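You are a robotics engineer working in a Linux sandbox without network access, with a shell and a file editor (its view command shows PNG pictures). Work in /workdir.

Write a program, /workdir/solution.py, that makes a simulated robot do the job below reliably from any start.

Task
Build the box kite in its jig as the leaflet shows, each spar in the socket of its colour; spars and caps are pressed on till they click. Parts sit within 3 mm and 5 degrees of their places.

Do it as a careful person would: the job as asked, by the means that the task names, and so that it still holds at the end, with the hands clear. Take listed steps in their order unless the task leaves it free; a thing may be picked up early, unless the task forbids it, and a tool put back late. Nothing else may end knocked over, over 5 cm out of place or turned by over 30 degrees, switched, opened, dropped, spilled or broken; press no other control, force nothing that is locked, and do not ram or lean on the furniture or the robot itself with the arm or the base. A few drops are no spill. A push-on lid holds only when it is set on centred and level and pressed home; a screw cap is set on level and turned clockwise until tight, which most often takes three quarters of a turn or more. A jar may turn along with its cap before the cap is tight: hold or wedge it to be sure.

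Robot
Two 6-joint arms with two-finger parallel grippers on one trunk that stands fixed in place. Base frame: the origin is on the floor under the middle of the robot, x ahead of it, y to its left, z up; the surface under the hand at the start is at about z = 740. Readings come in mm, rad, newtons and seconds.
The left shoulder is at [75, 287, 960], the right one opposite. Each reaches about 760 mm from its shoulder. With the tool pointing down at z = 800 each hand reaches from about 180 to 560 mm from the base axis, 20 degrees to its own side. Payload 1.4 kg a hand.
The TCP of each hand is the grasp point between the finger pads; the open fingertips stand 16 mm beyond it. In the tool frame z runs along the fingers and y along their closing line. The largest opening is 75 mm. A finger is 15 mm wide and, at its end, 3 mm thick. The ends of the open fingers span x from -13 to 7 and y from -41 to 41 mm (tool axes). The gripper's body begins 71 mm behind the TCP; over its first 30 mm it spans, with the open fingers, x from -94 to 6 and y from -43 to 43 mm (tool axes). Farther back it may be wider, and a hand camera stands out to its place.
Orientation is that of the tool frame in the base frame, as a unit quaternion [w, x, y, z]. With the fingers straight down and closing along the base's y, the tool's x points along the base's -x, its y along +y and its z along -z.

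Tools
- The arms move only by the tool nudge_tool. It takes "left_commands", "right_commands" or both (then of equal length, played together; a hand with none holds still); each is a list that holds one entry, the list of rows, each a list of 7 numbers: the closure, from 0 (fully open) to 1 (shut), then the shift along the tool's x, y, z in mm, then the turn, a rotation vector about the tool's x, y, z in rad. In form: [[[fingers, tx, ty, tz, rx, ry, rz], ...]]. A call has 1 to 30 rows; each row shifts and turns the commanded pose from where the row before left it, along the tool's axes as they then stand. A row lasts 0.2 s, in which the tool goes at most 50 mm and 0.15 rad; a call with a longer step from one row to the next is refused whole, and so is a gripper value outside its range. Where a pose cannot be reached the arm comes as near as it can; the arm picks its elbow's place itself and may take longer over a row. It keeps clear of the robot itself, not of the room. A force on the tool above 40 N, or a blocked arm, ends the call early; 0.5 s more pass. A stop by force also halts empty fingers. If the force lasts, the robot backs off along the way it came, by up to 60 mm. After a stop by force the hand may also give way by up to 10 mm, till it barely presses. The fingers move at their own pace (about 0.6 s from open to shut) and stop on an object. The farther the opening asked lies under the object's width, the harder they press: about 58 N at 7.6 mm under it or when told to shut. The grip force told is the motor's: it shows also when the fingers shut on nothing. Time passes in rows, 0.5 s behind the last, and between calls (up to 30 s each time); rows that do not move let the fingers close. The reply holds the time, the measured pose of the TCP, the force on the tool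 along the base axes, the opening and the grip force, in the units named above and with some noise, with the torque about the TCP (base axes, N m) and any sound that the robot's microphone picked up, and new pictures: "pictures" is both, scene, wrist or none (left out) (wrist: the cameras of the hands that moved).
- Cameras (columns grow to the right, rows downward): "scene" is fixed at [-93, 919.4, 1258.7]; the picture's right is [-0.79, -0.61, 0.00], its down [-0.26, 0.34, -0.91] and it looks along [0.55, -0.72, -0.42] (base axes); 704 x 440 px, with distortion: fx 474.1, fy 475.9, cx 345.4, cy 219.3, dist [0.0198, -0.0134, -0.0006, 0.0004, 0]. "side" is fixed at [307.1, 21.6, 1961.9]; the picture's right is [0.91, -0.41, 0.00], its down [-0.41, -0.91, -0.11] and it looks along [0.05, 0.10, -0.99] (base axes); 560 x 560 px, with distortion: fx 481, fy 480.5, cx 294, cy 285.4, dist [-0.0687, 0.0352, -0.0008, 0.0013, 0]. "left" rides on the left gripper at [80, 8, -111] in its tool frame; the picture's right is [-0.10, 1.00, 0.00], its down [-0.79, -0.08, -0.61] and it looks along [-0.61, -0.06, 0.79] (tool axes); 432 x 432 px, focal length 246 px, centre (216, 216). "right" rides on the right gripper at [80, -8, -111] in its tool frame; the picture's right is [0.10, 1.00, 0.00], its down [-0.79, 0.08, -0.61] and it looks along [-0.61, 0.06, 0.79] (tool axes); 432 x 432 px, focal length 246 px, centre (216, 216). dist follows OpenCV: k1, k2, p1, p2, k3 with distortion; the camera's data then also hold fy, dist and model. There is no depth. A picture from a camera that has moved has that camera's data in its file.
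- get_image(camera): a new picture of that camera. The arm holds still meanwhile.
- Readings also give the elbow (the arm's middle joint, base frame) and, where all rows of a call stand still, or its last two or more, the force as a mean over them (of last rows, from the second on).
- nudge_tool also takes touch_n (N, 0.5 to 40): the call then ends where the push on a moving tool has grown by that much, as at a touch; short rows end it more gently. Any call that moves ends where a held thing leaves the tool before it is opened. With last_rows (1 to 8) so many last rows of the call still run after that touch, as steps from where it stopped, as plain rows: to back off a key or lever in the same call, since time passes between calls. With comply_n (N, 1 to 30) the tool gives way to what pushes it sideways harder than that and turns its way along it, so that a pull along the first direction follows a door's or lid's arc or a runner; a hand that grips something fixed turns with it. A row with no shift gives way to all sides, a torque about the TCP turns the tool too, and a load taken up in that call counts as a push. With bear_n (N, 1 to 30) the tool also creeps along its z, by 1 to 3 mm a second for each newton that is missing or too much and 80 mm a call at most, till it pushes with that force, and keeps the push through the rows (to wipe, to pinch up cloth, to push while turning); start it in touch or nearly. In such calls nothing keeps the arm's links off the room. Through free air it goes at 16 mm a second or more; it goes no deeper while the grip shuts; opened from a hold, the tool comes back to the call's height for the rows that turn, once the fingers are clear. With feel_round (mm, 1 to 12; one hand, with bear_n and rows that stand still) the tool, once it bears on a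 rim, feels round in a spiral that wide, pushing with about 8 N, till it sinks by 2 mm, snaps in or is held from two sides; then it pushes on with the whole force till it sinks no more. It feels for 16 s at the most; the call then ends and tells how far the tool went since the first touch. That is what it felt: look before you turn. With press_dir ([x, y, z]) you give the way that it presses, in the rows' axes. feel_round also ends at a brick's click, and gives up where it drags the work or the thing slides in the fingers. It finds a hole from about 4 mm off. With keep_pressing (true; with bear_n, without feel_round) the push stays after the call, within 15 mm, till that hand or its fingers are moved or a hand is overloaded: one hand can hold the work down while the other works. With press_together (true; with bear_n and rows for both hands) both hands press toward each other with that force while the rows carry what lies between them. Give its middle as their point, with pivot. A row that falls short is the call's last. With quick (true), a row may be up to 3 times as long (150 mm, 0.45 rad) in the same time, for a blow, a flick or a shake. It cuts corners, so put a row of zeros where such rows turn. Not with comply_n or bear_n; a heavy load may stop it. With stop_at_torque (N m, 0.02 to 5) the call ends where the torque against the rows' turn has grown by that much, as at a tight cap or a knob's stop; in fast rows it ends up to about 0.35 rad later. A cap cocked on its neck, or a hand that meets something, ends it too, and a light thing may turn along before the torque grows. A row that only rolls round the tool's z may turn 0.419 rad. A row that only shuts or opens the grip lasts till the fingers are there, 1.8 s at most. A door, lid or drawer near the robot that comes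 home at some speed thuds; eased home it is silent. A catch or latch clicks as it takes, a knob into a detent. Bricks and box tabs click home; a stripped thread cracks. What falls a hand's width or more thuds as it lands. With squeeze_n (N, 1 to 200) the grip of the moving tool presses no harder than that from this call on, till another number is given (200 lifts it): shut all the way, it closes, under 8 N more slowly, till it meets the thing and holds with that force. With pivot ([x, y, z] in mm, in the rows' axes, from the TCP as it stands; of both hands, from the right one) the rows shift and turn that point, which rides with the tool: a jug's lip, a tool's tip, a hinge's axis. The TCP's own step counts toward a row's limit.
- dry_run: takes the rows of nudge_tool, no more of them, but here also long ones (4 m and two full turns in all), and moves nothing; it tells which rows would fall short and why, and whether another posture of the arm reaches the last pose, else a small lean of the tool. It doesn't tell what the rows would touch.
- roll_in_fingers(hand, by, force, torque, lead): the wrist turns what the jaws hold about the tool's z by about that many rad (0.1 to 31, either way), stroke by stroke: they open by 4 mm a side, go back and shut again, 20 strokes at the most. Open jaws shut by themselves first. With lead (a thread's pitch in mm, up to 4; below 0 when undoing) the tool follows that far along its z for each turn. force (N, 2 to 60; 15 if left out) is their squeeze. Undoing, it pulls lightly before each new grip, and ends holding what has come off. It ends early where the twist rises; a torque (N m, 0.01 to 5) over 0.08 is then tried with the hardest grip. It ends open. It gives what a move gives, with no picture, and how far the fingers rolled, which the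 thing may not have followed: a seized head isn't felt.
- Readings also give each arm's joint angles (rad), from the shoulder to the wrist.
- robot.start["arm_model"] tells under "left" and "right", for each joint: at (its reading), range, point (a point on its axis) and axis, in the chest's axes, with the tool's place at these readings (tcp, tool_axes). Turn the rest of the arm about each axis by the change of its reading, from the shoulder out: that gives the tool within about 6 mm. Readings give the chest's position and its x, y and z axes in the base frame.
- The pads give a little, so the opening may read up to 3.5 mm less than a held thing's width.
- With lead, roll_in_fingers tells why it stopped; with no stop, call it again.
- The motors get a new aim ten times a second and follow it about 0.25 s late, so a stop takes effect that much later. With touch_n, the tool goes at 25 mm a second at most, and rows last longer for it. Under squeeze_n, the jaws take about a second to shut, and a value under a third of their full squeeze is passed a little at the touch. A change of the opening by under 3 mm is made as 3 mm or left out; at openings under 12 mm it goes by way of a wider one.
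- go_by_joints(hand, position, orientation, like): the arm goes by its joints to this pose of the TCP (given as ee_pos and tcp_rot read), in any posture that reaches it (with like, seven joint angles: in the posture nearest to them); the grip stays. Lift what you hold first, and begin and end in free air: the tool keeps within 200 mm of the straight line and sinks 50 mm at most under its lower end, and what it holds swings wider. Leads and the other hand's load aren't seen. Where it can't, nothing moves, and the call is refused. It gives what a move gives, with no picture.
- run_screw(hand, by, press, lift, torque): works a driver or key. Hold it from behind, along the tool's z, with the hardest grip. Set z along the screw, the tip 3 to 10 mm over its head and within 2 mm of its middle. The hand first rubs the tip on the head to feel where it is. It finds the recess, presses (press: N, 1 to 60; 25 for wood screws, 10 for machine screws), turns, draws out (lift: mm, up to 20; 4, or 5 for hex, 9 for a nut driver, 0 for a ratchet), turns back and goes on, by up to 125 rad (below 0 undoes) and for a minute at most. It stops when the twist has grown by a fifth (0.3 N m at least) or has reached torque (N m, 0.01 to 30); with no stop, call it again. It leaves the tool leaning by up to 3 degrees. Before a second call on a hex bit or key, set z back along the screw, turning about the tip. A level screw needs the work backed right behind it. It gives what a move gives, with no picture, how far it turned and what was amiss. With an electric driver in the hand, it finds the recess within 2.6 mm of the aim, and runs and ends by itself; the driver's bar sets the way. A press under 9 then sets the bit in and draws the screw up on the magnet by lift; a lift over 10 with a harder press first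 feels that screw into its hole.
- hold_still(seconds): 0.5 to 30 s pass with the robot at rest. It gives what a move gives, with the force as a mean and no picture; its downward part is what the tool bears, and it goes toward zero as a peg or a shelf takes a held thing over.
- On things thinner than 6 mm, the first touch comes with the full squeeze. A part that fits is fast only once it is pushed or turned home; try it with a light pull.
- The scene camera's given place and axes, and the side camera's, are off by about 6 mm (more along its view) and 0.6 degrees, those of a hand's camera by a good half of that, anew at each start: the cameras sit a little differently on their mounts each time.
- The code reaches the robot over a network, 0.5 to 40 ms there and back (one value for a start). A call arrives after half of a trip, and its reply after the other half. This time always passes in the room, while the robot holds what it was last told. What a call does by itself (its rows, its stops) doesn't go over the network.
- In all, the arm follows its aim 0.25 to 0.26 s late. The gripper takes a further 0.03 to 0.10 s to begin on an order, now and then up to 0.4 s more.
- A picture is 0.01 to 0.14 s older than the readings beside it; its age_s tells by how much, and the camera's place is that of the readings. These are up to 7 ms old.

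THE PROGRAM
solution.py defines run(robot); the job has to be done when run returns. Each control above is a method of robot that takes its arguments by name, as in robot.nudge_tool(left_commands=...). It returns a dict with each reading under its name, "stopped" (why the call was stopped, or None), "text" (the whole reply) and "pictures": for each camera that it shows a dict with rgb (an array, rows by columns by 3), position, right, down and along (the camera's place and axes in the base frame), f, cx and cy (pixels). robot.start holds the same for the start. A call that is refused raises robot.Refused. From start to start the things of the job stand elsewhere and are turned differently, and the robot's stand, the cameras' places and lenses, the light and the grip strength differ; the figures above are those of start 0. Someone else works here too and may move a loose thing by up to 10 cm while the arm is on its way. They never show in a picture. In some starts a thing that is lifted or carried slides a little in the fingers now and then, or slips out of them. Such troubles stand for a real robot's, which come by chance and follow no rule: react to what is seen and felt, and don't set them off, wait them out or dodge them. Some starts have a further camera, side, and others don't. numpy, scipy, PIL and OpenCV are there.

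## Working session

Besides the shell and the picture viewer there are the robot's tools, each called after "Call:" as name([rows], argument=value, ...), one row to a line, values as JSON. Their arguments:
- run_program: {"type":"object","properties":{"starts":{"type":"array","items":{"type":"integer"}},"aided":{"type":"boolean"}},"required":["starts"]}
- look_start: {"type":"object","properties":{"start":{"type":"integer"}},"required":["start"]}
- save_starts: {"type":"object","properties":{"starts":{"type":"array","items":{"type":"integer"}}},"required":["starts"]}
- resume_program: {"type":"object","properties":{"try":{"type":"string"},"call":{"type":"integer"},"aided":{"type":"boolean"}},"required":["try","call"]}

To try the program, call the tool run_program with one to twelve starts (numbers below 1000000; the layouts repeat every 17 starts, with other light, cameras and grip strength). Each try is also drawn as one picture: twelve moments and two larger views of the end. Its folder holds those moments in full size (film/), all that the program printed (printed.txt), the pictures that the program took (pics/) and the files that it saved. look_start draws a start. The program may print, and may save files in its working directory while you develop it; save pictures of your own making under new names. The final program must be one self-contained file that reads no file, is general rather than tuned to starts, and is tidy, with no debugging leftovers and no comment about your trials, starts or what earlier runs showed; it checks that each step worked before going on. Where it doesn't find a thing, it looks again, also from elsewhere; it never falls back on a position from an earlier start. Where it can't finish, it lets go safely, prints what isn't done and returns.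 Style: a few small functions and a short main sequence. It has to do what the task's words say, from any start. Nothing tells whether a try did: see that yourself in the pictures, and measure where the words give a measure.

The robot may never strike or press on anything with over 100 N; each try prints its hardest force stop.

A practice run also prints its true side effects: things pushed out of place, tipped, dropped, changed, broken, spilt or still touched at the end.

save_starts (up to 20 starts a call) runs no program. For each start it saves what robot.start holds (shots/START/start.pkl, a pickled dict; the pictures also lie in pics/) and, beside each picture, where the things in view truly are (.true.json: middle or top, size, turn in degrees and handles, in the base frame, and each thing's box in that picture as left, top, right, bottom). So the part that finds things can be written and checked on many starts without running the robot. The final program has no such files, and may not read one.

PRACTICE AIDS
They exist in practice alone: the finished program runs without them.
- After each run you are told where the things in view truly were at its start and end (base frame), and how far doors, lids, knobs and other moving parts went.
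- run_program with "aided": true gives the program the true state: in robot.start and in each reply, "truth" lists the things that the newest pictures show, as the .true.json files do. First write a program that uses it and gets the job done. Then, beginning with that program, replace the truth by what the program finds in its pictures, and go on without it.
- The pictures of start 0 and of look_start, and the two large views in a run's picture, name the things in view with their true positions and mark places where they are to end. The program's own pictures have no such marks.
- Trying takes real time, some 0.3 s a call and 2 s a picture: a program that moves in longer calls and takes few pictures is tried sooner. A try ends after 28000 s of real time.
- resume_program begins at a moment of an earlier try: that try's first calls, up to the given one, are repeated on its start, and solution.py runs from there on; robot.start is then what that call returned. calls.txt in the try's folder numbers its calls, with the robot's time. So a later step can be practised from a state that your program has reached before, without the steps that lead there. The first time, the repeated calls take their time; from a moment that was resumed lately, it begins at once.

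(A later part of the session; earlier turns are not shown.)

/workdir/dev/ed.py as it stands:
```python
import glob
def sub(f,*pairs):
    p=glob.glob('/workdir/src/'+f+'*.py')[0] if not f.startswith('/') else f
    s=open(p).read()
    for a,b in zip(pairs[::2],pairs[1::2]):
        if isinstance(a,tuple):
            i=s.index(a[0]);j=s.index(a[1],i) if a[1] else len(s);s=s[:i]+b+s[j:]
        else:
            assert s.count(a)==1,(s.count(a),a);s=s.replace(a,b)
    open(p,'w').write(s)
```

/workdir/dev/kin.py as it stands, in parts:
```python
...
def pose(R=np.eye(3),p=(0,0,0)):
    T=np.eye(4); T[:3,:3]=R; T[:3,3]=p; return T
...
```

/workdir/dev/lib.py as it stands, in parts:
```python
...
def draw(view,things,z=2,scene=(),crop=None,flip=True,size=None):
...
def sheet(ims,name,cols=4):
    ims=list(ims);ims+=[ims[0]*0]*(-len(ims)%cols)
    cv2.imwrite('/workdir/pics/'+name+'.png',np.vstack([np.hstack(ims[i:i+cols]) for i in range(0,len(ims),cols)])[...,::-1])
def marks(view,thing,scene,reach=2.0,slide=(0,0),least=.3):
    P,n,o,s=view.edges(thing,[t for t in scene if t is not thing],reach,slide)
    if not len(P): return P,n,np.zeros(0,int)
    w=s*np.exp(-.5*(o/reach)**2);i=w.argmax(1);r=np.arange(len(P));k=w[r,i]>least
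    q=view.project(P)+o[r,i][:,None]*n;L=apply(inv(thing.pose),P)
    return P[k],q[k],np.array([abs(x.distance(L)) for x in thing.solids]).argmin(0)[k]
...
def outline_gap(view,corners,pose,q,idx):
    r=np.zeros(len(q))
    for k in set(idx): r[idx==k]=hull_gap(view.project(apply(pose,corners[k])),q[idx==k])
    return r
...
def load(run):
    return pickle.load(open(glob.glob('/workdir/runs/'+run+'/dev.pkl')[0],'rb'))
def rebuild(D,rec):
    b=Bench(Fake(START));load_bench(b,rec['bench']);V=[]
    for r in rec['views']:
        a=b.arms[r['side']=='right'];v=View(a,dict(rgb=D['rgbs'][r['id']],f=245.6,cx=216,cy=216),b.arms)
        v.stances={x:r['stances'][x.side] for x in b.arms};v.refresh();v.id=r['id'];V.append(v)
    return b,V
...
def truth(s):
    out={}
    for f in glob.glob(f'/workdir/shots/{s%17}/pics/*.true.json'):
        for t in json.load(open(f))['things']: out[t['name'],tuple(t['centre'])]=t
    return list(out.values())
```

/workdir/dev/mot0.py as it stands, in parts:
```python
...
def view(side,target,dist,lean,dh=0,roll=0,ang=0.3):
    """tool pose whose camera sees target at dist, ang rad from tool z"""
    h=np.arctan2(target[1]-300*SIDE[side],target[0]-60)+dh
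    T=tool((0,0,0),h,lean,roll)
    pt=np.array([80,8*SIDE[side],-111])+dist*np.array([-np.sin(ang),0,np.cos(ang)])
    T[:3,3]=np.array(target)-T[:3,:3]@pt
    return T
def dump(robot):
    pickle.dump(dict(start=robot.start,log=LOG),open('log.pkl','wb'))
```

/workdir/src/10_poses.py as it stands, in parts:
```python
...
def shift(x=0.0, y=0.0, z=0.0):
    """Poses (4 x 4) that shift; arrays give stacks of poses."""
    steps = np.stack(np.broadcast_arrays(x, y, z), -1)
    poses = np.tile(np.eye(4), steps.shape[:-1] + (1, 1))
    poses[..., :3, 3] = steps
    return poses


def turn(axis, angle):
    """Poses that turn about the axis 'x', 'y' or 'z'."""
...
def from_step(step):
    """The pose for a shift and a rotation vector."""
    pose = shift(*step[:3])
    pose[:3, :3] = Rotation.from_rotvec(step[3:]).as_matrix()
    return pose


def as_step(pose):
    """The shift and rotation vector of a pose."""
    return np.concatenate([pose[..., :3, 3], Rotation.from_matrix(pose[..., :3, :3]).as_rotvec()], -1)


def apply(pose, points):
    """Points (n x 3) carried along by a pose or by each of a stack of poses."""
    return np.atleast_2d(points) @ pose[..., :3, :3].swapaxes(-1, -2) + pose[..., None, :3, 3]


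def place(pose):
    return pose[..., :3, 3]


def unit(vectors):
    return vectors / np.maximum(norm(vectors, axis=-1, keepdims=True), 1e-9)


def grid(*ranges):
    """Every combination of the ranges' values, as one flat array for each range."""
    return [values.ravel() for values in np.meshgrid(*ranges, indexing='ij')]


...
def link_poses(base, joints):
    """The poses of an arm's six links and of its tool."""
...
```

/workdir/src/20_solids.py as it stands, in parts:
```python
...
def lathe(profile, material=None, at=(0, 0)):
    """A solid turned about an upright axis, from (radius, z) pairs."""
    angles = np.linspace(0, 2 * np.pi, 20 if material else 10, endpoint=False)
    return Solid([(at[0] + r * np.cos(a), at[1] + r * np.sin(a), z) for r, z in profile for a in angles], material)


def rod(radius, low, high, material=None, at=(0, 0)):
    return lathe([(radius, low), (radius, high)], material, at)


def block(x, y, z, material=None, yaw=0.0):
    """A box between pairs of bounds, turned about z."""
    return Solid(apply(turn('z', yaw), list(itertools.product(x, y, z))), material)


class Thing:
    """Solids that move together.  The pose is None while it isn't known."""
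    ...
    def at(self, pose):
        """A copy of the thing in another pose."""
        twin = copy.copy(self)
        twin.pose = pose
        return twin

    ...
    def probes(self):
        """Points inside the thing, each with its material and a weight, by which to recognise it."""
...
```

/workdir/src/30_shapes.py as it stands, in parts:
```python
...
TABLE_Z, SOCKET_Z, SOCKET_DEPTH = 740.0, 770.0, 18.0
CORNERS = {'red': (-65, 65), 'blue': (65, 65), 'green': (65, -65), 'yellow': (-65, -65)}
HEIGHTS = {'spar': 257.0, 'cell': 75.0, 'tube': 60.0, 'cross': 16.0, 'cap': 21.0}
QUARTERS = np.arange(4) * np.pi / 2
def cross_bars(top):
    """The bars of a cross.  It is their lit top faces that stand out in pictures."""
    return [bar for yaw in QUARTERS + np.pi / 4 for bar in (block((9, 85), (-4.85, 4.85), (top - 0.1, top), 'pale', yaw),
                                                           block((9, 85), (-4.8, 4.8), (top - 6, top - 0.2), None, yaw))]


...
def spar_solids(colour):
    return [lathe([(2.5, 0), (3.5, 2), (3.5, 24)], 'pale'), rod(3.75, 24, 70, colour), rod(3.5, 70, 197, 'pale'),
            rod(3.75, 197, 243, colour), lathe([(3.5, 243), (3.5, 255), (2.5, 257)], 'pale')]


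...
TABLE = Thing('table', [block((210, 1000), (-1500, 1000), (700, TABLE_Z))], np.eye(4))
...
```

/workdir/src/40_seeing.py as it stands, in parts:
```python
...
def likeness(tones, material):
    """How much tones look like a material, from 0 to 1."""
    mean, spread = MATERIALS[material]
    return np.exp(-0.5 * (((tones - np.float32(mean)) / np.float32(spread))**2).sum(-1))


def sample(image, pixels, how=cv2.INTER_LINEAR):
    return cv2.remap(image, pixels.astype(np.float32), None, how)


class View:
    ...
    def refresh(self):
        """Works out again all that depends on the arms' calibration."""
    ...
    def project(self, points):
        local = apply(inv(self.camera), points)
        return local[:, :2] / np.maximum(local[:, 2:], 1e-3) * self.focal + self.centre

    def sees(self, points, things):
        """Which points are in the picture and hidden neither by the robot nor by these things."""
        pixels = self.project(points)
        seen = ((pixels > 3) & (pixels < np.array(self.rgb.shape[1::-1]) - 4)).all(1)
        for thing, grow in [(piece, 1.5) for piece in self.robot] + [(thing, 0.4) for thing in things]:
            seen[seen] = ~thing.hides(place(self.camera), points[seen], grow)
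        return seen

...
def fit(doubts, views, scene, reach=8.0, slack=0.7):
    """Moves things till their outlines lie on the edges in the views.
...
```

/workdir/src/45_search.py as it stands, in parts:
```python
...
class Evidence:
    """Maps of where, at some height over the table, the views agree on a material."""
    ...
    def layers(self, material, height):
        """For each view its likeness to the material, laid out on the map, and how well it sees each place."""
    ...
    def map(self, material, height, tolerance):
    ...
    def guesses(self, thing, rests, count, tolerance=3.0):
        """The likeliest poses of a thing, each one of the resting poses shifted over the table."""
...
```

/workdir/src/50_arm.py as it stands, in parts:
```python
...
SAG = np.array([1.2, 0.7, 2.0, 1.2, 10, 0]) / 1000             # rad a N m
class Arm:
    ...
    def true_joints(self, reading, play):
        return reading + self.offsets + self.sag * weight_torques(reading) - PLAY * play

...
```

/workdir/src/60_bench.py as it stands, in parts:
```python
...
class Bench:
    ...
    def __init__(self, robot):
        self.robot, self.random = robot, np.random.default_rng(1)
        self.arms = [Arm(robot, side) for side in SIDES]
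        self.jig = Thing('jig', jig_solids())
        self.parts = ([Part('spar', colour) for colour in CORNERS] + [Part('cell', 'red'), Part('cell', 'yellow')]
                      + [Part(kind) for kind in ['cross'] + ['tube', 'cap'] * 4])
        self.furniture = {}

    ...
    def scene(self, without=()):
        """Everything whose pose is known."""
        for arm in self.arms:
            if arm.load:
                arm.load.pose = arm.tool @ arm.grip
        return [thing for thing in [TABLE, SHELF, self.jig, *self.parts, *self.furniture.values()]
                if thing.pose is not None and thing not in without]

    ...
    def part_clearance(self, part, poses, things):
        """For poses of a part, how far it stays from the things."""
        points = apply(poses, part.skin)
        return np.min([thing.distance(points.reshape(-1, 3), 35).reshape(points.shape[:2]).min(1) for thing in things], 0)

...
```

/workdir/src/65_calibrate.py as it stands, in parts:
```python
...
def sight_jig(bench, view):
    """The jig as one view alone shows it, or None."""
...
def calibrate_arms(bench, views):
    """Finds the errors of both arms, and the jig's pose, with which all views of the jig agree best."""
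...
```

```bash
cd /workdir/dev && cat > c3.py <<'E'
from lib import *
for st,J in ((0,(420,115)),(2,(420,65)),(4,(470,65)),(9,(420,15))):
    D=load(f'014_start{st}');b,V=rebuild(D,D['marks']['cal2'])
    S=[s for s in(sight_jig(b,v) for v in V) if s];T=shift(*J,770)
    for arm in b.arms:
        rd,pl,seen,W=map(np.array,zip(*[(*v.stances[arm][:2],s,w) for v,s,w in S if v.arm is arm]))
        for bs in (30,.1):
            def mis(x):
                own=x.reshape(4,6)
                arm.base=arm.given_base@from_step(own[0]*(bs,bs,30,.02,.02,0))
                arm.offsets=own[1]*(.03,.02,.02,.06,.03,.06);arm.sag=SAG+own[2]*(0,.001,.0015,.003,.005,0);arm.mount=arm.mount_guess[0]@from_step(arm.mount_guess[1]@own[3])
                return np.r_[x,np.einsum('nij,nj->ni',W,as_step(inv(T)@link_poses(arm.base,arm.true_joints(rd,pl))[-1]@arm.mount@seen)).ravel()]
            o=least_squares(mis,np.zeros(24),loss='soft_l1',f_scale=2);mis(o.x)
            print(st,arm.side,bs,'cost %.0f'%o.cost,as_step(inv(arm.given_base)@arm.base)[:5]*[1,1,1,57,57],np.degrees(arm.offsets),arm.sag*1000)
    r=pickle.load(open(f'../shots/{st}/start.pkl','rb'));print(r['chest position'],r['chest axes'])
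E
python3 c3.py
```

```text
0 left 30 cost 30 [-12.31  -0.5    1.43   0.05  -0.87] [ 0.21 -0.03  0.4  -3.38 -0.22  1.06] [ 1.2   1.05  0.59  7.37 14.23  0.  ]
0 left 0.1 cost 148 [-0.24 -0.    1.74  0.51  0.47] [-0.6  -3.77  1.32 -3.5  -0.12  1.58] [ 1.2   4.54  3.74 10.82 12.59  0.  ]
0 right 30 cost 25 [-11.69  -0.59   1.65   0.08  -1.01] [-0.19  0.52  0.41 -3.11 -0.03 -1.15] [ 1.2   0.39  0.5   2.95 14.8   0.  ]
0 right 0.1 cost 104 [-0.14 -0.01  0.93 -0.67 -0.34] [ 0.78 -2.72  2.9  -2.89 -0.21 -1.85] [ 1.2   2.2  -2.08 -6.55 12.75  0.  ]
[-0.0, -0.0, 959.9] [[1.0, 0.0, 0.0], [0.0, 1.0, 0.0], [0.0, 0.0, 1.0]]
2 left 30 cost 36 [ 8.41 -1.56 -4.59  0.13 -1.23] [-0.6   0.35 -0.26  2.08  1.38 -1.75] [ 1.2   0.58  1.52  7.   10.06  0.  ]
2 left 0.1 cost 118 [ 0.25 -0.04 -4.83 -0.36 -2.01] [-0.07  3.01 -1.23  2.05  1.26 -2.11] [ 1.2  -1.7   0.1   9.63  6.54  0.  ]
2 right 30 cost 34 [-19.19  -1.96   3.23  -0.17  -0.3 ] [-0.75  0.14 -0.31 -4.32  2.7   2.84] [ 1.2   0.64  0.52  5.01 11.4   0.  ]
2 right 0.1 cost 250 [-0.34 -0.01  0.86 -1.04  1.03] [ 0.84 -5.58  3.24 -4.23  2.17  1.84] [ 1.2   4.39 -1.44 -2.99 15.75  0.  ]
[0.1, 0.1, 960.0] [[1.0, 0.0, 0.0], [0.0, 1.0, 0.0], [0.0, 0.0, 1.0]]
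4 left 30 cost 32 [ 9.49  1.69 -0.82  0.13 -1.13] [-0.13  0.67 -0.47  2.27  0.24  2.33] [ 1.2   0.92  2.13  4.17 12.49  0.  ]
4 left 0.1 cost 118 [ 0.22  0.02  1.39  0.01 -2.17] [ 0.56  3.65 -1.11  2.04  0.13  2.03] [ 1.2  -1.39  0.44  4.34 17.03  0.  ]
4 right 30 cost 35 [-9.82 -3.31 -0.33 -0.16 -0.75] [-0.37  0.47 -0.47 -1.99  1.6  -0.86] [1.2  0.6  0.72 4.31 3.21 0.  ]
4 right 0.1 cost 104 [-0.12 -0.06 -1.3  -1.   -0.06] [ 0.27 -3.06  1.62 -1.78  1.42 -1.39] [ 1.2   2.67 -0.15 -2.28  5.89  0.  ]
[-0.1, -0.0, 959.8] [[1.0, 0.0, 0.0], [0.0, 1.0, 0.0], [0.0, 0.0, 1.0]]
9 left 30 cost 43 [ 5.39  0.22 -0.64 -0.01 -1.2 ] [ 0.65  0.61  0.64  0.8  -2.16 -2.52] [ 1.2   0.35  0.05  4.55 11.84  0.  ]
9 left 0.1 cost 65 [ 0.09 -0.01 -0.05 -0.16 -1.73] [ 1.07  2.42  0.46  0.74 -2.26 -2.78] [ 1.2  -1.18 -2.08  4.65 12.23  0.  ]
9 right 30 cost 27 [ 0.9  -5.25 -0.21 -0.06 -0.66] [-0.35  0.22 -0.14 -0.05  1.34 -4.51] [1.2  0.58 1.57 5.84 8.69 0.  ]
9 right 0.1 cost 52 [ 0.02 -0.1   0.14 -0.55 -0.42] [-0.77 -1.05  0.08 -0.06  1.33 -4.27] [1.2  1.52 2.53 7.12 8.79 0.  ]
[0.1, 0.1, 960.0] [[1.0, 0.0, 0.0], [0.0, 1.0, 0.0], [0.0, 0.0, 1.0]]
```

```bash
cd /workdir/dev && python3 - <<'E'
from ed import sub
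sub('65',"        stand, errors = from_step(values[6:12] * (0.1, 0.1, 5, 0.015, 0.015, 0.001)), [values]\n","        errors = [values]\n",
"values[12:].reshape","values[7:].reshape",
"arm.base = stand @ arm.given_base @ from_step(own[0] * (1, 1, 1, 0.003, 0.003, 0))","arm.base = shift(z=10 * values[6]) @ arm.given_base @ from_step(own[0] * (12, 3, 3, 0.003, 0.015, 0))",
"(0.012, 0.02, 0.02, 0.06, 0.03, 0.06)","(0.008, 0.01, 0.01, 0.06, 0.03, 0.06)","np.zeros(60)","np.zeros(55)","left[60:]","left[55:]","(0, 0.001, 0.0015, 0.003, 0.005, 0)","(0, 0.0005, 0.001, 0.003, 0.004, 0)")
sub('50',"SAG = np.array([1.2, 0.7, 2.0, 1.2, 10, 0]) / 1000 ","SAG = np.array([0.0, 0.7, 1.0, 5.0, 11, 0]) / 1000 ")
E
cat >> lib.py <<'E'
JIGS={0:(420,115),2:(420,65),4:(470,65),9:(420,15)}
def true_pose(t,kind):
    return shift(*t['centre'])@turn('z',np.radians(t['yaw']))@turn('y',np.radians(t['tilt'])*(kind=='cap'))@shift(z=-HEIGHTS[kind]/2)
def set_truth(b,st):
    W=b.jig.pose@inv(shift(*JIGS[st%17],770));used=[]
    for t in truth(st):
        for p in b.parts:
            if p not in used and all(w in t['name'] for w in p.name.split()) and 'foot' not in t['name'] and ('end' in t['name'] or p.kind!='cap') and('spacer' in t['name'] or p.kind!='tube'):
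                p.pose=W@true_pose(t,p.kind);p.true=t;used.append(p);break
E
cat > c4.py <<'E'
from lib import *
data=[]
for st in JIGS:
    D=load(f'014_start{st}');b,V=rebuild(D,D['marks']['cal2']);calibrate_arms(b,V);set_truth(b,st)
    for p in b.parts:
        W=sorted([v for v in V if v.sees(np.array([p.middle]),b.scene([p]))[0] or p.kind=='spar'],key=lambda v:norm(place(v.camera)-p.middle))[:12 if p.kind!='spar' else 30]
        T0=p.pose;c=p.middle;best=None
        for yaw in (np.arange(4)*np.pi/2 if p.kind=='cap' else [0]):
            p.pose=shift(*c)@turn('z',yaw)@shift(*-c)@T0
            t=dict(spar=.04,cap=.1,tube=.02).get(p.kind,.003)
            fit([(p,shift(*c),(4,4,1,t,t,.5 if p.kind=='cap' else .05))],W,b.scene(),8)
            if best is None or p.support>best[0]: best=(p.support,p.pose,yaw)
        p.pose=best[1];p.views=W
        print(st,p.name,len(W),'sup %.2f'%best[0],p.middle-c,'yaw',best[2],'tilt %.1f'%np.degrees(np.arccos(p.pose[2,2])),'az %.0f'%np.degrees(np.arctan2(p.pose[1,2],p.pose[0,2])),p.true['yaw'],p.true['tilt']) if st in(0,4) else 0
    data.append((b,V))
b,V=data[0];ims=[]
for i,w in((1,200),(4,330),(5,230),(6,140),(7,70),(8,50),(10,50),(12,50)):
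    p=b.parts[i];v=[v for v in p.views if v.sees(np.array([p.middle]),[])[0]][0];ims.append(draw(v,[p],scene=b.scene(),crop=(p.middle,w),size=450))
sheet(ims,'c1')
for b,V in data:
    for v in V: v.lab=v.tones=None
pickle.dump(data,open('c4.pkl','wb'))
E
time python3 c4.py
```

```text
cal [12, 14] 36 rms 0.82 3.2 [431.6  115.33 770.    -0.     0.    -0.  ] [array([ 0.2 ,  0.02,  0.38, -3.37, -0.23,  1.06]), array([-0.21,  0.38,  0.35, -3.09, -0.03, -1.14])]
0 red spar 30 sup 0.57 [ 0.05 -0.44 -0.06] yaw 0 tilt 2.1 az 25 -66.0 2
0 blue spar 30 sup 0.56 [ 0.07 -0.57  0.19] yaw 0 tilt 2.2 az 24 -66.0 2
0 green spar 30 sup 0.70 [ 0.53 -0.03 10.41] yaw 0 tilt 2.2 az 28 -66.0 2
0 yellow spar 30 sup 0.57 [-0.45  0.29 -1.06] yaw 0 tilt 2.2 az 22 -66.0 2
0 red cell 12 sup 0.72 [-0.07 -1.24  0.93] yaw 0 tilt 1.3 az -107 -99.0 0
0 yellow cell 12 sup 0.83 [-0.12 -0.04  2.26] yaw 0 tilt 0.4 az 18 -92.0 0
0 cross 5 sup 0.84 [-0.2 -0.   0.1] yaw 0 tilt 0.1 az 76 114.0 0
0 tube 12 sup 0.87 [0.31 0.21 0.84] yaw 0 tilt 0.2 az 138 -95.0 0
0 cap 12 sup 0.90 [ 0.02 -0.25 -0.04] yaw 4.71238898038469 tilt 89.5 az 74 165.0 90
0 tube 12 sup 0.85 [-0.42 -0.53  1.17] yaw 0 tilt 0.2 az 143 -95.0 0
0 cap 12 sup 0.91 [0.15 0.31 0.18] yaw 3.141592653589793 tilt 85.9 az -125 56.0 87
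0 tube 12 sup 0.86 [-0.13 -0.55  1.25] yaw 0 tilt 0.1 az 159 -95.0 0
0 cap 12 sup 0.97 [ 0.2  -0.69  0.05] yaw 0.0 tilt 122.3 az 63 63.0 123
0 tube 12 sup 0.87 [-0.75 -0.34  1.29] yaw 0 tilt 0.1 az 53 -95.0 0
0 cap 9 sup 0.87 [-0.1   0.35 -0.51] yaw 0.0 tilt 123.1 az 46 45.0 123
cal [13, 14] 36 rms 0.92 3.3 [423.95  71.6  770.     0.     0.     0.01] [array([ 0.14,  0.36, -0.15,  2.06,  1.39, -1.74]), array([-0.  ,  0.13, -0.28, -4.33,  2.7 ,  2.85])]
cal [14, 15] 36 rms 0.86 2.7 [469.25  67.97 770.    -0.     0.     0.01] [array([ 0.19,  0.62, -0.21,  2.21,  0.25,  2.32]), array([-0.08,  0.42, -0.34, -2.03,  1.59, -0.85])]
4 red spar 30 sup 0.59 [-0.28  0.07  0.21] yaw 0 tilt 2.1 az -17 -107.0 2
4 blue spar 30 sup 0.56 [0.59 0.21 0.12] yaw 0 tilt 2.2 az -16 -107.0 2
4 green spar 30 sup 0.72 [ 0.53 -0.28 10.52] yaw 0 tilt 2.2 az -15 -107.0 2
4 yellow spar 30 sup 0.58 [ 0.15  0.39 -0.58] yaw 0 tilt 2.2 az -17 -107.0 2
4 red cell 12 sup 0.80 [0.68 0.16 0.94] yaw 0 tilt 1.1 az -90 -85.0 0
4 yellow cell 12 sup 0.80 [-0.91 -0.49  1.29] yaw 0 tilt 0.9 az -168 -173.0 0
4 cross 8 sup 0.85 [0.59 1.15 0.18] yaw 0 tilt 0.0 az -60 101.0 0
4 tube 12 sup 0.90 [ 0.21 -0.01  0.5 ] yaw 0 tilt 0.0 az 138 -93.0 0
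4 cap 7 sup 0.95 [ 0.25 -0.72 -0.57] yaw 0.0 tilt 121.6 az 151 147.0 123
4 tube 12 sup 0.88 [ 0.14 -0.23  0.91] yaw 0 tilt 0.1 az 67 -93.0 0
4 cap 12 sup 0.86 [ 1.01 -3.09  1.08] yaw 3.141592653589793 tilt 110.0 az -51 77.0 123
4 tube 12 sup 0.84 [-0.01 -0.37  1.11] yaw 0 tilt 0.4 az 48 -93.0 0
4 cap 12 sup 0.98 [0.56 0.   0.31] yaw 3.141592653589793 tilt 85.8 az -22 158.0 87
4 tube 10 sup 0.88 [ 0.03 -0.24  1.04] yaw 0 tilt 0.3 az 54 -93.0 0
4 cap 12 sup 0.99 [ 0.74 -0.43  0.25] yaw 0.0 tilt 121.3 az 115 115.0 123
cal [12, 14] 36 rms 0.96 3.6 [416.19  16.84 770.     0.     0.    -0.  ] [array([ 0.5 ,  0.44,  0.59,  0.79, -2.13, -2.48]), array([-0.44,  0.14, -0.  , -0.07,  1.33, -4.52])]
real	1m2.218s
user	1m19.863s
sys	0m0.972s
```

View /workdir/pics/c1.png

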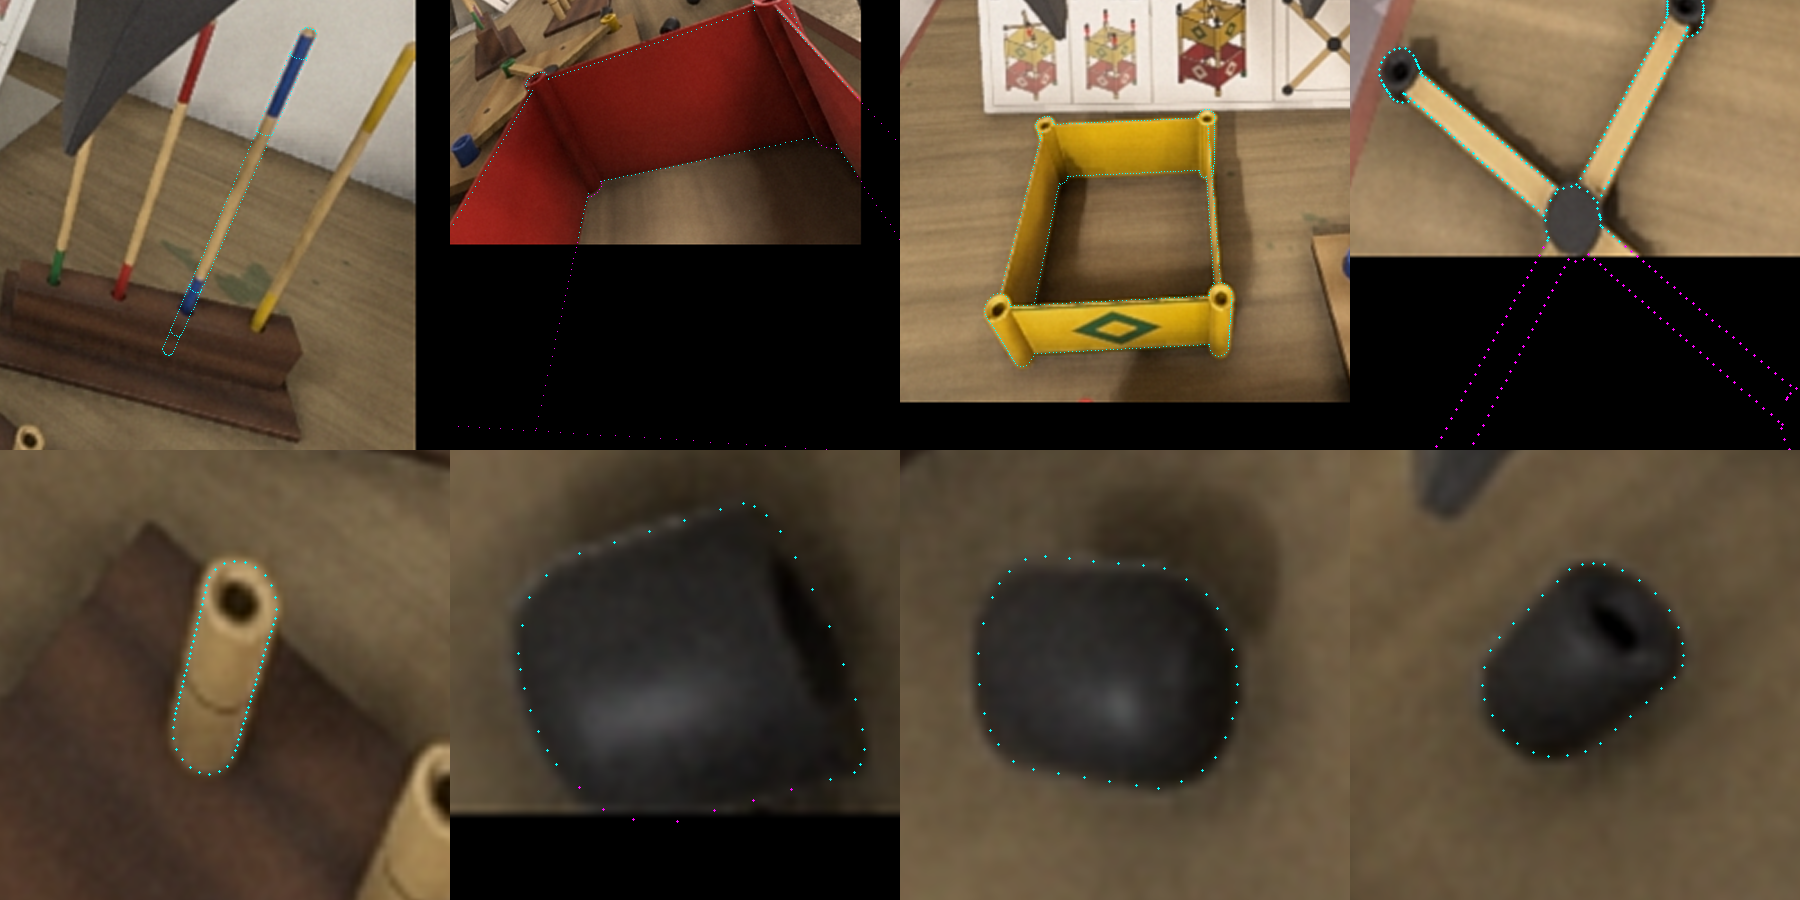

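```bash
cd /workdir/dev && cat > c5.py <<'E'
from lib import *
data=pickle.load(open('c4.pkl','rb'))
for b,V in data:
    for v in V: v.lab=cv2.cvtColor(v.rgb.astype(np.float32)/255,cv2.COLOR_RGB2Lab);v.refresh()
def ring(prof,at=(0,0)):
    a=np.linspace(0,2*np.pi,20,endpoint=False);return np.array([(at[0]+r*np.cos(x),at[1]+r*np.sin(x),z) for r,z in prof for x in a])
def bx(x,y,z,yaw=0): return apply(turn('z',yaw),list(itertools.product(x,y,z)))
C=list(CORNERS.values())
models=dict(cell=(lambda g:[ring([(g[0],g[1]),(g[0],g[2])],a) for a in C]+[bx((g[3]-.6,g[3]+.6),(-59,59),(g[4],g[5]),y) for y in QUARTERS],[6.5,0,75,65,3,72]),
 tube=(lambda g:[ring([(g[0],g[1]),(g[0],g[2])])],[6.5,0,60]),
 cross=(lambda g:[ring([(g[0],g[1]),(g[0],g[2])],a) for a in C]+[ring([(g[3],g[4]),(g[3],g[5])])]+[bx((9,85),(-g[6],g[6]),(g[7]-.1,g[7]),y) for y in QUARTERS+np.pi/4 for _ in(0,1)],[8,0,16,10.45,3,13,4.85,11]),
 cap=(lambda g:[ring([(g[0],g[1]),(g[2],g[1]+.8),(g[3],g[4]),(g[5],18.2),(g[6],g[7]-.7),(1,g[7])])],[7.2,0,7.8,7.8,15,6.5,4,21]))
for kind,(mk,g0) in models.items():
    M=[]
    for (b,V),st in zip(data,JIGS):
        for p in b.parts:
            if p.kind!=kind or p.support<(.89 if kind=='cap' else 0): continue
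            if kind!='cap':
                x=as_step(p.pose);p.pose=shift(x[0],x[1],748 if kind=='tube' else 740)@turn('z',np.arctan2(p.pose[1,0],p.pose[0,0]))
            for v in p.views[:8]:
                P,q,i=marks(v,p,b.scene(),2.5)
                if len(q): M.append((v,p.pose,q,i))
    o=least_squares(lambda g:np.concatenate([outline_gap(v,c,T,q,i) for c in [mk(g)] for v,T,q,i in M]+[(g-g0)*.3]),g0,loss='cauchy',f_scale=.5,max_nfev=8);print(kind,o.x,1.48*np.median(abs(o.fun)))
z=np.arange(40,266,2.);T={}
for c in ('red','blue','yellow'):
    L=[]
    for b,V in data:
        p=[p for p in b.parts if p.name==c+' spar'][0];T0=shift(z=748-p.pose[2,3])@p.pose
        for v in p.views[:10]:
            P=apply(T0,np.c_[0*z,0*z,z]);k=v.sees(P,b.scene([p]));e=place(v.camera)-P;e[:,2]=0;t=sample(v.tones,v.project(P+3*unit(e))[None])[0];L.append(np.where(k,likeness(t,c),np.nan))
            T.setdefault(c+'band',[]).append(t[k&(z>215)&(z<245)]);T.setdefault('sparwood',[]).append(t[k&(z>100)&(z<190)])
    m=np.nanmean(L,0);print(c,z[1:][np.diff(m>m.max()/2)]-1)
def stat(name,P,b,V,wo=()):
    for v in V:
        k=v.sees(P,b.scene(wo))
        if k.any(): T.setdefault(name,[]).append(sample(v.tones,v.project(P[k])[None])[0])
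for b,V in data:
    for p in b.parts:
        if p.kind!='spar' or p.colour=='green':
            for pt,m,w in p.probes(): stat(p.kind+m,apply(p.pose,pt),b,V,[p]) if p.kind!='spar' or pt[2]>200 else 0
    stat('table',np.c_[np.c_[tuple(grid(np.arange(680,800,20),np.arange(-300,0,40)))],[741]*48],b,V)
    stat('table2',np.c_[np.c_[tuple(grid(np.arange(250,280,10),np.arange(-300,100,25)))],[741]*48],b,V)
    stat('board',apply(b.jig.pose,[(x,y,-13) for x,y in((60,10),(10,60),(-60,10),(10,-60))]),b,V)
    stat('dark',np.array([p.middle+(-50,0,-29) for p in b.parts if p.kind=='tube']),b,V)
    stat('paper',np.array([(800,y,800) for y in range(200,400,20)]),b,V)
for m in T: print('%-12s'%m,np.percentile(np.vstack(T[m]),[16,50,84],axis=0).T.ravel())
b,V=data[0];sp=[p for p in b.parts if p.kind=='spar'];tb=[p for p in b.parts if p.kind=='tube']
def rowpose(ps,h):
    P=np.array([place(p.pose@shift(z=h)) for p in ps]);d=np.linalg.svd(P[:,:2]-P[:,:2].mean(0))[2][0];d*=np.sign(d[1]);return shift(*P.mean(0)[:2],740)@turn('z',np.arctan2(d[1],d[0])-np.pi/2)
R=Thing('r',[block((-40,40),(-100,100),(0,8),'dark'),block((-12,12),(-90,90),(8,56),'dark')],rowpose(sp,24));B=Thing('b',[block((-83,27),(-100,100),(0,8),'dark')],rowpose(tb,0))
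sheet([draw(V[i],[R,B],crop=((place(R.pose)+place(B.pose))/2,230),size=600) for i in(15,16,6)],'c1',3)
E
time python3 c5.py
```

```text
cell [ 7.07  1.39 75.08 64.79  4.77 73.93] 0.7355607473765531
tube [ 7.02  1.52 60.66] 0.4268997456301284
cross [ 8.05  0.79 15.27 10.5  12.67 16.1   5.3  11.09] 0.40875154983535256
cap [ 7.54  0.15  7.53  7.51 14.69  6.56  3.81 21.07] 0.49090216573375756
red [ 47.  79. 209. 253.]
blue [ 47.  79. 209. 253.]
yellow [ 47.  79. 209. 253.]
redband      [ 1.02  1.1   1.18  0.11  0.15  0.22 -0.7  -0.57 -0.4 ]
sparwood     [0.16 0.17 0.18 0.38 0.4  0.43 0.22 0.33 0.42]
blueband     [-0.48 -0.43 -0.39 -0.59 -0.56 -0.52 -0.51 -0.41 -0.3 ]
yellowband   [ 0.19  0.21  0.24  0.92  1.35  1.57 -0.19 -0.08  0.15]
spargreen    [-0.68 -0.46 -0.2   0.35  0.47  0.58 -0.62 -0.36 -0.02]
sparpale     [-0.2   0.01  0.02  0.05  0.07  0.41 -0.1   0.56  0.71]
cellred      [ 0.56  1.1   1.29  0.1   0.18  0.26 -1.25 -0.7  -0.21]
cellyellow   [ 0.15  0.21  0.26  1.1   1.49  1.85 -0.62 -0.29 -0.03]
crossblack   [ 0.02  0.11  0.21  0.01  0.12  0.32 -1.72 -1.1  -0.55]
crosspale    [0.12 0.13 0.15 0.31 0.36 0.38 0.29 0.36 0.51]
tubepale     [ 0.16  0.18  0.21  0.38  0.43  0.47 -0.22 -0.    0.22]
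capblack     [-0.01  0.01  0.03 -0.01  0.01  0.04 -0.86 -0.65 -0.4 ]
table        [ 0.12  0.14  0.15  0.27  0.29  0.31 -0.18  0.01  0.11]
table2       [ 0.12  0.13  0.21  0.17  0.26  0.28 -0.23 -0.09  0.  ]
board        [ 0.18  0.21  0.23  0.38  0.4   0.43 -0.08  0.04  0.19]
dark         [ 0.24  0.27  0.3   0.19  0.24  0.29 -0.35 -0.26 -0.19]
paper        [-0.02  0.01  0.15  0.03  0.06  0.43 -0.06  0.64  0.74]
real	0m26.073s
user	0m26.986s
sys	0m0.726s
```

View /workdir/pics/c1.png

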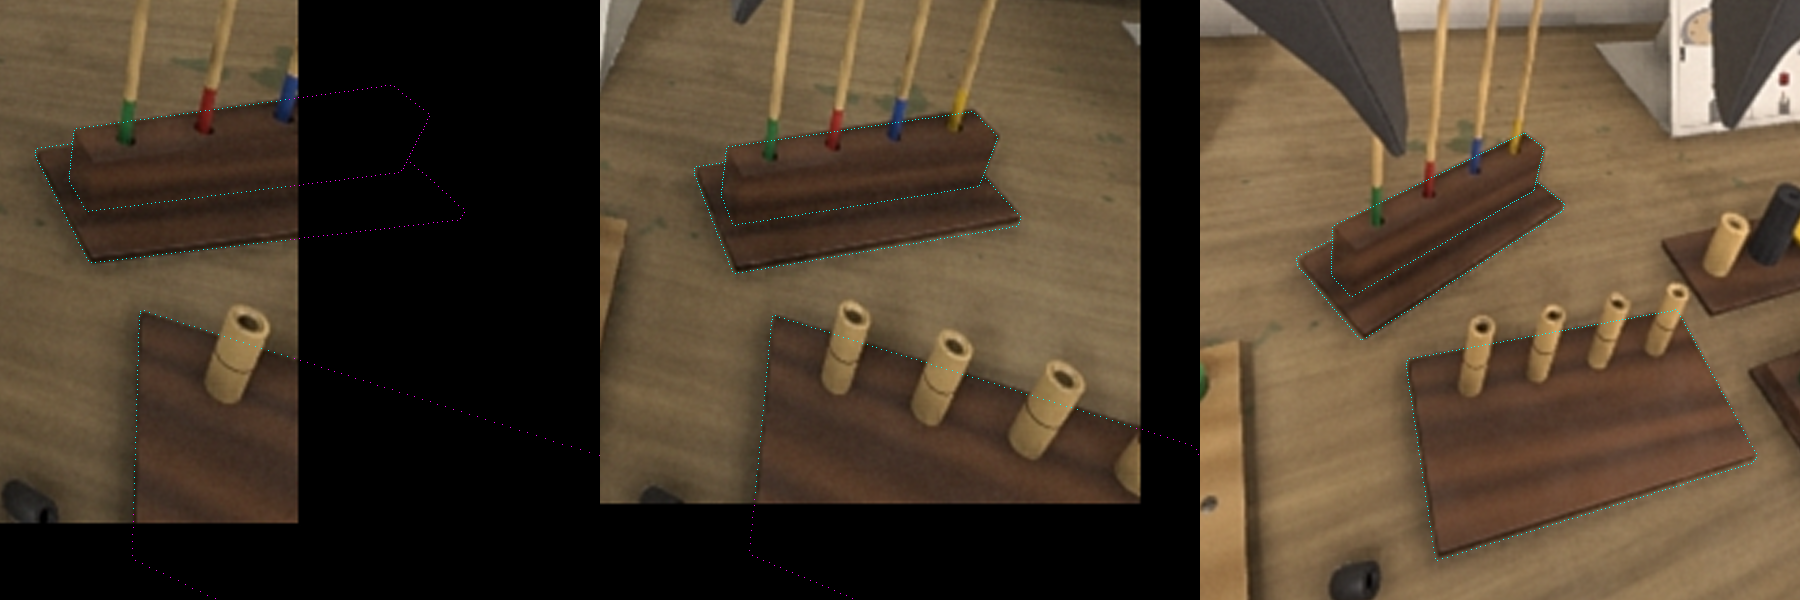

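```bash
cd /workdir/dev && python3 - <<'E'
from ed import sub
sub('30',("def spar_solids","def finger_piece"),'''def spar_solids(colour):
    return [lathe([(2.5, 0), (3.6, 2), (3.6, 35)], 'pale'), rod(3.75, 35, 79, colour), rod(3.6, 79, 209, 'pale'),
            rod(3.75, 209, 253, colour), lathe([(3.6, 253), (3.6, 255), (2.5, 257)], 'pale')]


def cell_solids(colour):
    return ([rod(6.8, 0.5, 75, colour, at) for at in CORNERS.values()]
            + [block((64.3, 65.5), (-59, 59), (4, 73), colour, yaw) for yaw in QUARTERS])


def tube_solids(_):
    return [rod(6.8, 0.5, 60, 'pale')]


def cross_solids(_):
    return ([rod(8, 0.5, 15.5, 'black', at) for at in CORNERS.values()] + [rod(10.5, 3, 15.5, 'black')]
            + cross_bars(11))


def cap_solids(_):
    return [lathe([(7.55, 0), (7.55, 14.7), (6.5, 18.2), (3.8, 20.3), (1, 21)], 'black')]


def rack_solids():
    return [block((-40, 40), (-100, 100), (0, 8), 'dark'), block((-12, 12), (-90, 90), (8, 56), 'dark')]


def board_solids():
    return [block((-83, 27), (-100, 100), (0, 8), 'dark')] + [rod(3.5, 8, 24, at=(0, y)) for y in (-66, -22, 22, 66)]


''',"(-4.85, 4.85)","(-5, 5)")
sub('40',"'black': ((0.02, 0.04, -0.9), (0.1, 0.14, 0.55)), 'pale': ((0.15, 0.42, 0.4), (0.07, 0.13, 0.28)),","'black': ((0.02, 0.03, -0.9), (0.1, 0.13, 0.55)), 'pale': ((0.165, 0.43, 0.27), (0.06, 0.09, 0.33)),",
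"'table': ((0.13, 0.31, 0.0), (0.08, 0.13, 0.6))","'table': ((0.135, 0.29, -0.1), (0.06, 0.09, 0.6))","'dark': ((0.38, 0.27, -0.4), (0.1, 0.13, 0.5))","'dark': ((0.3, 0.23, -0.35), (0.08, 0.1, 0.45))","((0.21, 0.42, 0.15), (0.07, 0.12, 0.35))","((0.21, 0.42, 0.1), (0.06, 0.1, 0.35))","'blue': ((-0.35, -0.6, -0.3)","'blue': ((-0.38, -0.58, -0.35)")
E
cat > ../src/70_find.py <<'E'
# ---------------------------------------------------------------- finding things

def resting_poses(part, fallen):
    """The ways in which a part stands in its place in the kit, or else lies on the table, over the origin."""
    def lying(count):
        return (shift(z=TABLE_Z + part.high[0] + 2) @ turn('z', np.linspace(0, 2 * np.pi, count, endpoint=False))
                @ turn('y', np.pi / 2) @ shift(z=-part.height / 2))

    if part.kind in ('cell', 'cross'):
        return shift(z=TABLE_Z) @ turn('z', np.linspace(0, np.pi / 2, 24, endpoint=False))
    if part.kind == 'cap':
        return lying(1)
    return lying({'spar': 150, 'tube': 30}[part.kind]) if fallen else shift(z=[TABLE_Z + 8])


def nearest_views(bench, part, views, count):
    points = apply(part.pose, [point for point, _, _ in part.probes()])
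    worth = [view.sees(points, bench.scene([part])).mean() / norm(place(view.camera) - part.middle) for view in views]
    return [views[k] for k in np.argsort(worth)[::-1][:count] if worth[k] > 0]


def refine(bench, part, views, off=4.0):
    """Fits a resting part, which may be off by so much, to the views."""
    tilt, yaw = {'spar': (0.04, 0.04), 'tube': (0.04, 0.1), 'cap': (0.15, 0.4)}.get(part.kind, (0.002, 0.06))
    part.support = 0.0
    if views:
        fit([(part, shift(*part.middle), (off, off, off / 3, tilt, tilt, yaw))], views, bench.scene(), reach=3 + off)


def orient_cap(bench, cap, views):
    """Fits a cap whose place is roughly known, whichever way it lies or stands."""
    middle, tries = cap.middle, []
    for yaw, tilt in [(yaw, 1.8) for yaw in np.arange(6) * np.pi / 3] + [(0, 0), (0, np.pi)]:
        cap.pose = shift(*middle) @ turn('z', yaw) @ turn('y', tilt) @ shift(z=-cap.height / 2)
        refine(bench, cap, views, 3.0)
        tries.append((cap.support, cap.pose))
    cap.support, cap.pose = max(tries, key=lambda each: each[0])


def find(bench, parts, evidence, fallen=False):
    """Gives poses to as many of these like parts as the evidence shows."""
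    scout, found = copy.copy(parts[0]), []
    for pose in evidence.guesses(scout, resting_poses(scout, fallen), 2 * len(parts) + 2, 6 if scout.kind == 'spar' else 3):
        scout.pose = pose
        if bench.part_clearance(scout, pose[None], bench.scene([TABLE, *bench.furniture.values()]))[0] > -1:
            views = nearest_views(bench, scout, evidence.views, 6)
            (orient_cap if scout.kind == 'cap' else refine)(bench, scout, views)
            found.append((scout.support * len(views) / (len(views) + 0.5), scout.pose, scout.middle))
    print(scout.name, np.array(evidence.last), np.array([f[0] for f in found]))  # dev
    for support, pose, middle in sorted(found, key=lambda each: -each[0]):
        missing = [part for part in parts if part.pose is None]
        if missing and support > 0.5 and all(part.pose is None or norm(part.middle - middle) > 12 for part in parts):
            missing[0].pose = pose


def find_holder(bench, name, solids, parts, views):
    """Adds the stand in which these parts stand in a row to the furniture."""
    feet = np.array([place(part.pose)[:2] for part in parts if part.pose is not None and part.pose[2, 2] > 0.9])
    if len(feet) > 1:
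        along = np.linalg.svd(feet - feet.mean(0))[2][0]
        tries = [Thing(name, solids, shift(*feet.mean(0), TABLE_Z) @ turn('z', yaw - np.arctan2(*along)))
                 for yaw in (0, np.pi)]
        for holder in tries:
            fit([(holder, holder.pose, (4, 4, 0.5, 0.001, 0.001, 0.05))], views, bench.scene([bench.furniture.get(name)]))
        bench.furniture[name] = max(tries, key=lambda holder: holder.support)


def find_loose_parts(bench, views):
    """Looks in the views for all parts whose pose isn't known."""
    evidence = Evidence(views)
    for fallen, name in itertools.product((False, True), dict.fromkeys(part.name for part in bench.parts)):
        missing = [part for part in bench.parts if part.name == name and part.pose is None]
        if missing and (not fallen or missing[0].kind in ('spar', 'tube')):
            find(bench, missing, evidence, fallen)
E
sed -i "s/\['cross'\] + \['tube', 'cap'\] \* 4/['cross'] + 4 * ['tube'] + 4 * ['cap']/" ../src/60_bench.py
cat > c6.py <<'E'
from lib import *
ims=[]
for st in JIGS:
    D=load(f'014_start{st}');b,V=rebuild(D,D['marks']['cal1']);set_truth(b,st);T=[(p.name,p.middle) for p in b.parts]
    for p in b.parts: p.pose=None
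    t=time.time();find_loose_parts(b,V);print('time',time.time()-t,[None if p.pose is None else round(float(min(norm(p.middle-m) for n,m in T if n==p.name)),1) for p in b.parts])
    E=Evidence(V);L,W=map(np.array,zip(*E.layers('table',740)));A=(cv2.blur(np.moveaxis(L*(W>.2),0,-1),(3,3))).max(-1)
    L,W=map(np.array,zip(*E.layers('paper',740)));P=(L*W).sum(0)/(W.sum(0)+.3);L,W=map(np.array,zip(*E.layers('dark',748)));K=(L*W).sum(0)/(W.sum(0)+.3)
    ims.append(np.uint8(np.clip(np.dstack([K,A,P])[::-1,::-1]*255,0,255)))
sheet(ims,'c1',4)
E
time python3 c6.py
```

```text
red spar [0.32 0.25 0.25 0.23] [0.64 0.05 0.06 0.06]
blue spar [0.32 0.17 0.16 0.16] [0.62 0.09 0.09 0.05]
green spar [0.37 0.27 0.19 0.18] [0.69 0.19 0.16 0.14]
yellow spar [0.24 0.15 0.14 0.13] [0.67 0.09 0.09 0.04]
red cell [0.25 0.16 0.15 0.15] [0.74 0.16 0.1 ]
yellow cell [0.26 0.17 0.15 0.15] [0.81 0.11 0.16]
cross [0.23 0.23 0.21 0.21] [0.73 0.17]
tube [0.47 0.44 0.43 0.43 0.42 0.35 0.33 0.3  0.3  0.28] [0.89 0.9  0.52 0.88 0.9  0.33 0.3  0.3 ]
cap [0.33 0.32 0.31 0.3  0.27 0.27 0.26 0.24 0.23 0.23] [0.37 0.31]
time 9.48838996887207 [0.4, 1.7, 0.8, 2.1, 1.3, 1.8, 1.8, 1.2, None, 20.6, None, 18.7, None, 1.1, None]
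red spar [0.32 0.25 0.2  0.19] [0.66 0.12 0.16 0.15]
blue spar [0.33 0.17 0.16 0.16] [0.62 0.1  0.06 0.08]
green spar [0.33 0.2  0.19 0.18] [0.65 0.11 0.14 0.13]
yellow spar [0.32 0.15 0.14 0.13] [0.66 0.07 0.08 0.11]
red cell [0.25 0.15 0.15 0.14] [0.76]
yellow cell [0.26 0.15 0.14 0.14] [0.79 0.14 0.17 0.12]
cross [0.33 0.2  0.17 0.16] [0.8  0.27 0.23]
tube [0.45 0.44 0.39 0.39 0.38 0.34 0.33 0.33 0.3  0.28] [0.8  0.8  0.81 0.5  0.79 0.3  0.18 0.28 0.37]
cap [0.33 0.3  0.29 0.28 0.25 0.24 0.23 0.23 0.23 0.23] [0.42 0.  ]
time 8.749212741851807 [1.5, 1.9, 2.0, 1.7, 1.5, 1.2, 1.3, 21.1, None, 1.1, None, 18.5, None, 1.3, None]
red spar [0.35 0.24 0.22 0.21] [0.67 0.11 0.04 0.13]
blue spar [0.35 0.17 0.16 0.13] [0.62 0.06 0.1  0.1 ]
green spar [0.35 0.22 0.19 0.15] [0.66 0.17 0.13 0.13]
yellow spar [0.32 0.16 0.13 0.13] [0.66 0.13 0.12 0.08]
red cell [0.26 0.17 0.16 0.16] [0.8  0.11 0.11]
yellow cell [0.27 0.18 0.18 0.17] [0.75 0.12 0.13]
cross [0.37 0.18 0.18 0.16] [0.8  0.23 0.17 0.22]
tube [0.5  0.46 0.46 0.44 0.41 0.33 0.28 0.26 0.26 0.25] [0.88 0.85 0.84 0.85 0.56 0.35 0.19]
cap [0.33 0.32 0.32 0.3  0.29 0.28 0.26 0.24 0.24 0.23] [0.   0.48]
time 9.867159366607666 [0.6, 1.7, 1.2, 1.7, 1.5, 1.8, 1.5, 1.3, None, 1.4, None, 1.1, None, 1.3, None]
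red spar [0.33 0.24 0.2  0.2 ] [0.61 0.02 0.04 0.12]
blue spar [0.35 0.15 0.15 0.13] [0.6  0.1  0.11 0.05]
green spar [0.36 0.27 0.18 0.17] [0.65 0.19 0.14 0.13]
yellow spar [0.39 0.2  0.18 0.14] [0.64 0.12 0.08 0.05]
red cell [0.25 0.17 0.16 0.14] [0.69 0.08 0.17 0.25]
yellow cell [0.27 0.18 0.17 0.16] [0.78 0.11 0.1  0.11]
cross [0.36 0.18 0.18 0.18] [0.82 0.08 0.23 0.27]
tube [0.5  0.47 0.43 0.42 0.41 0.36 0.3  0.28 0.26 0.24] [0.79 0.81 0.73 0.79 0.52 0.26 0.23]
cap [0.4  0.37 0.36 0.33 0.31 0.31 0.28 0.27 0.27 0.27] [0. 0.]
time 8.894120693206787 [1.1, 1.2, 0.5, 2.2, 1.6, 2.0, 1.4, 1.7, None, 21.0, None, 18.0, None, 1.6, None]
real	0m45.266s
user	0m53.764s
sys	0m3.465s
```

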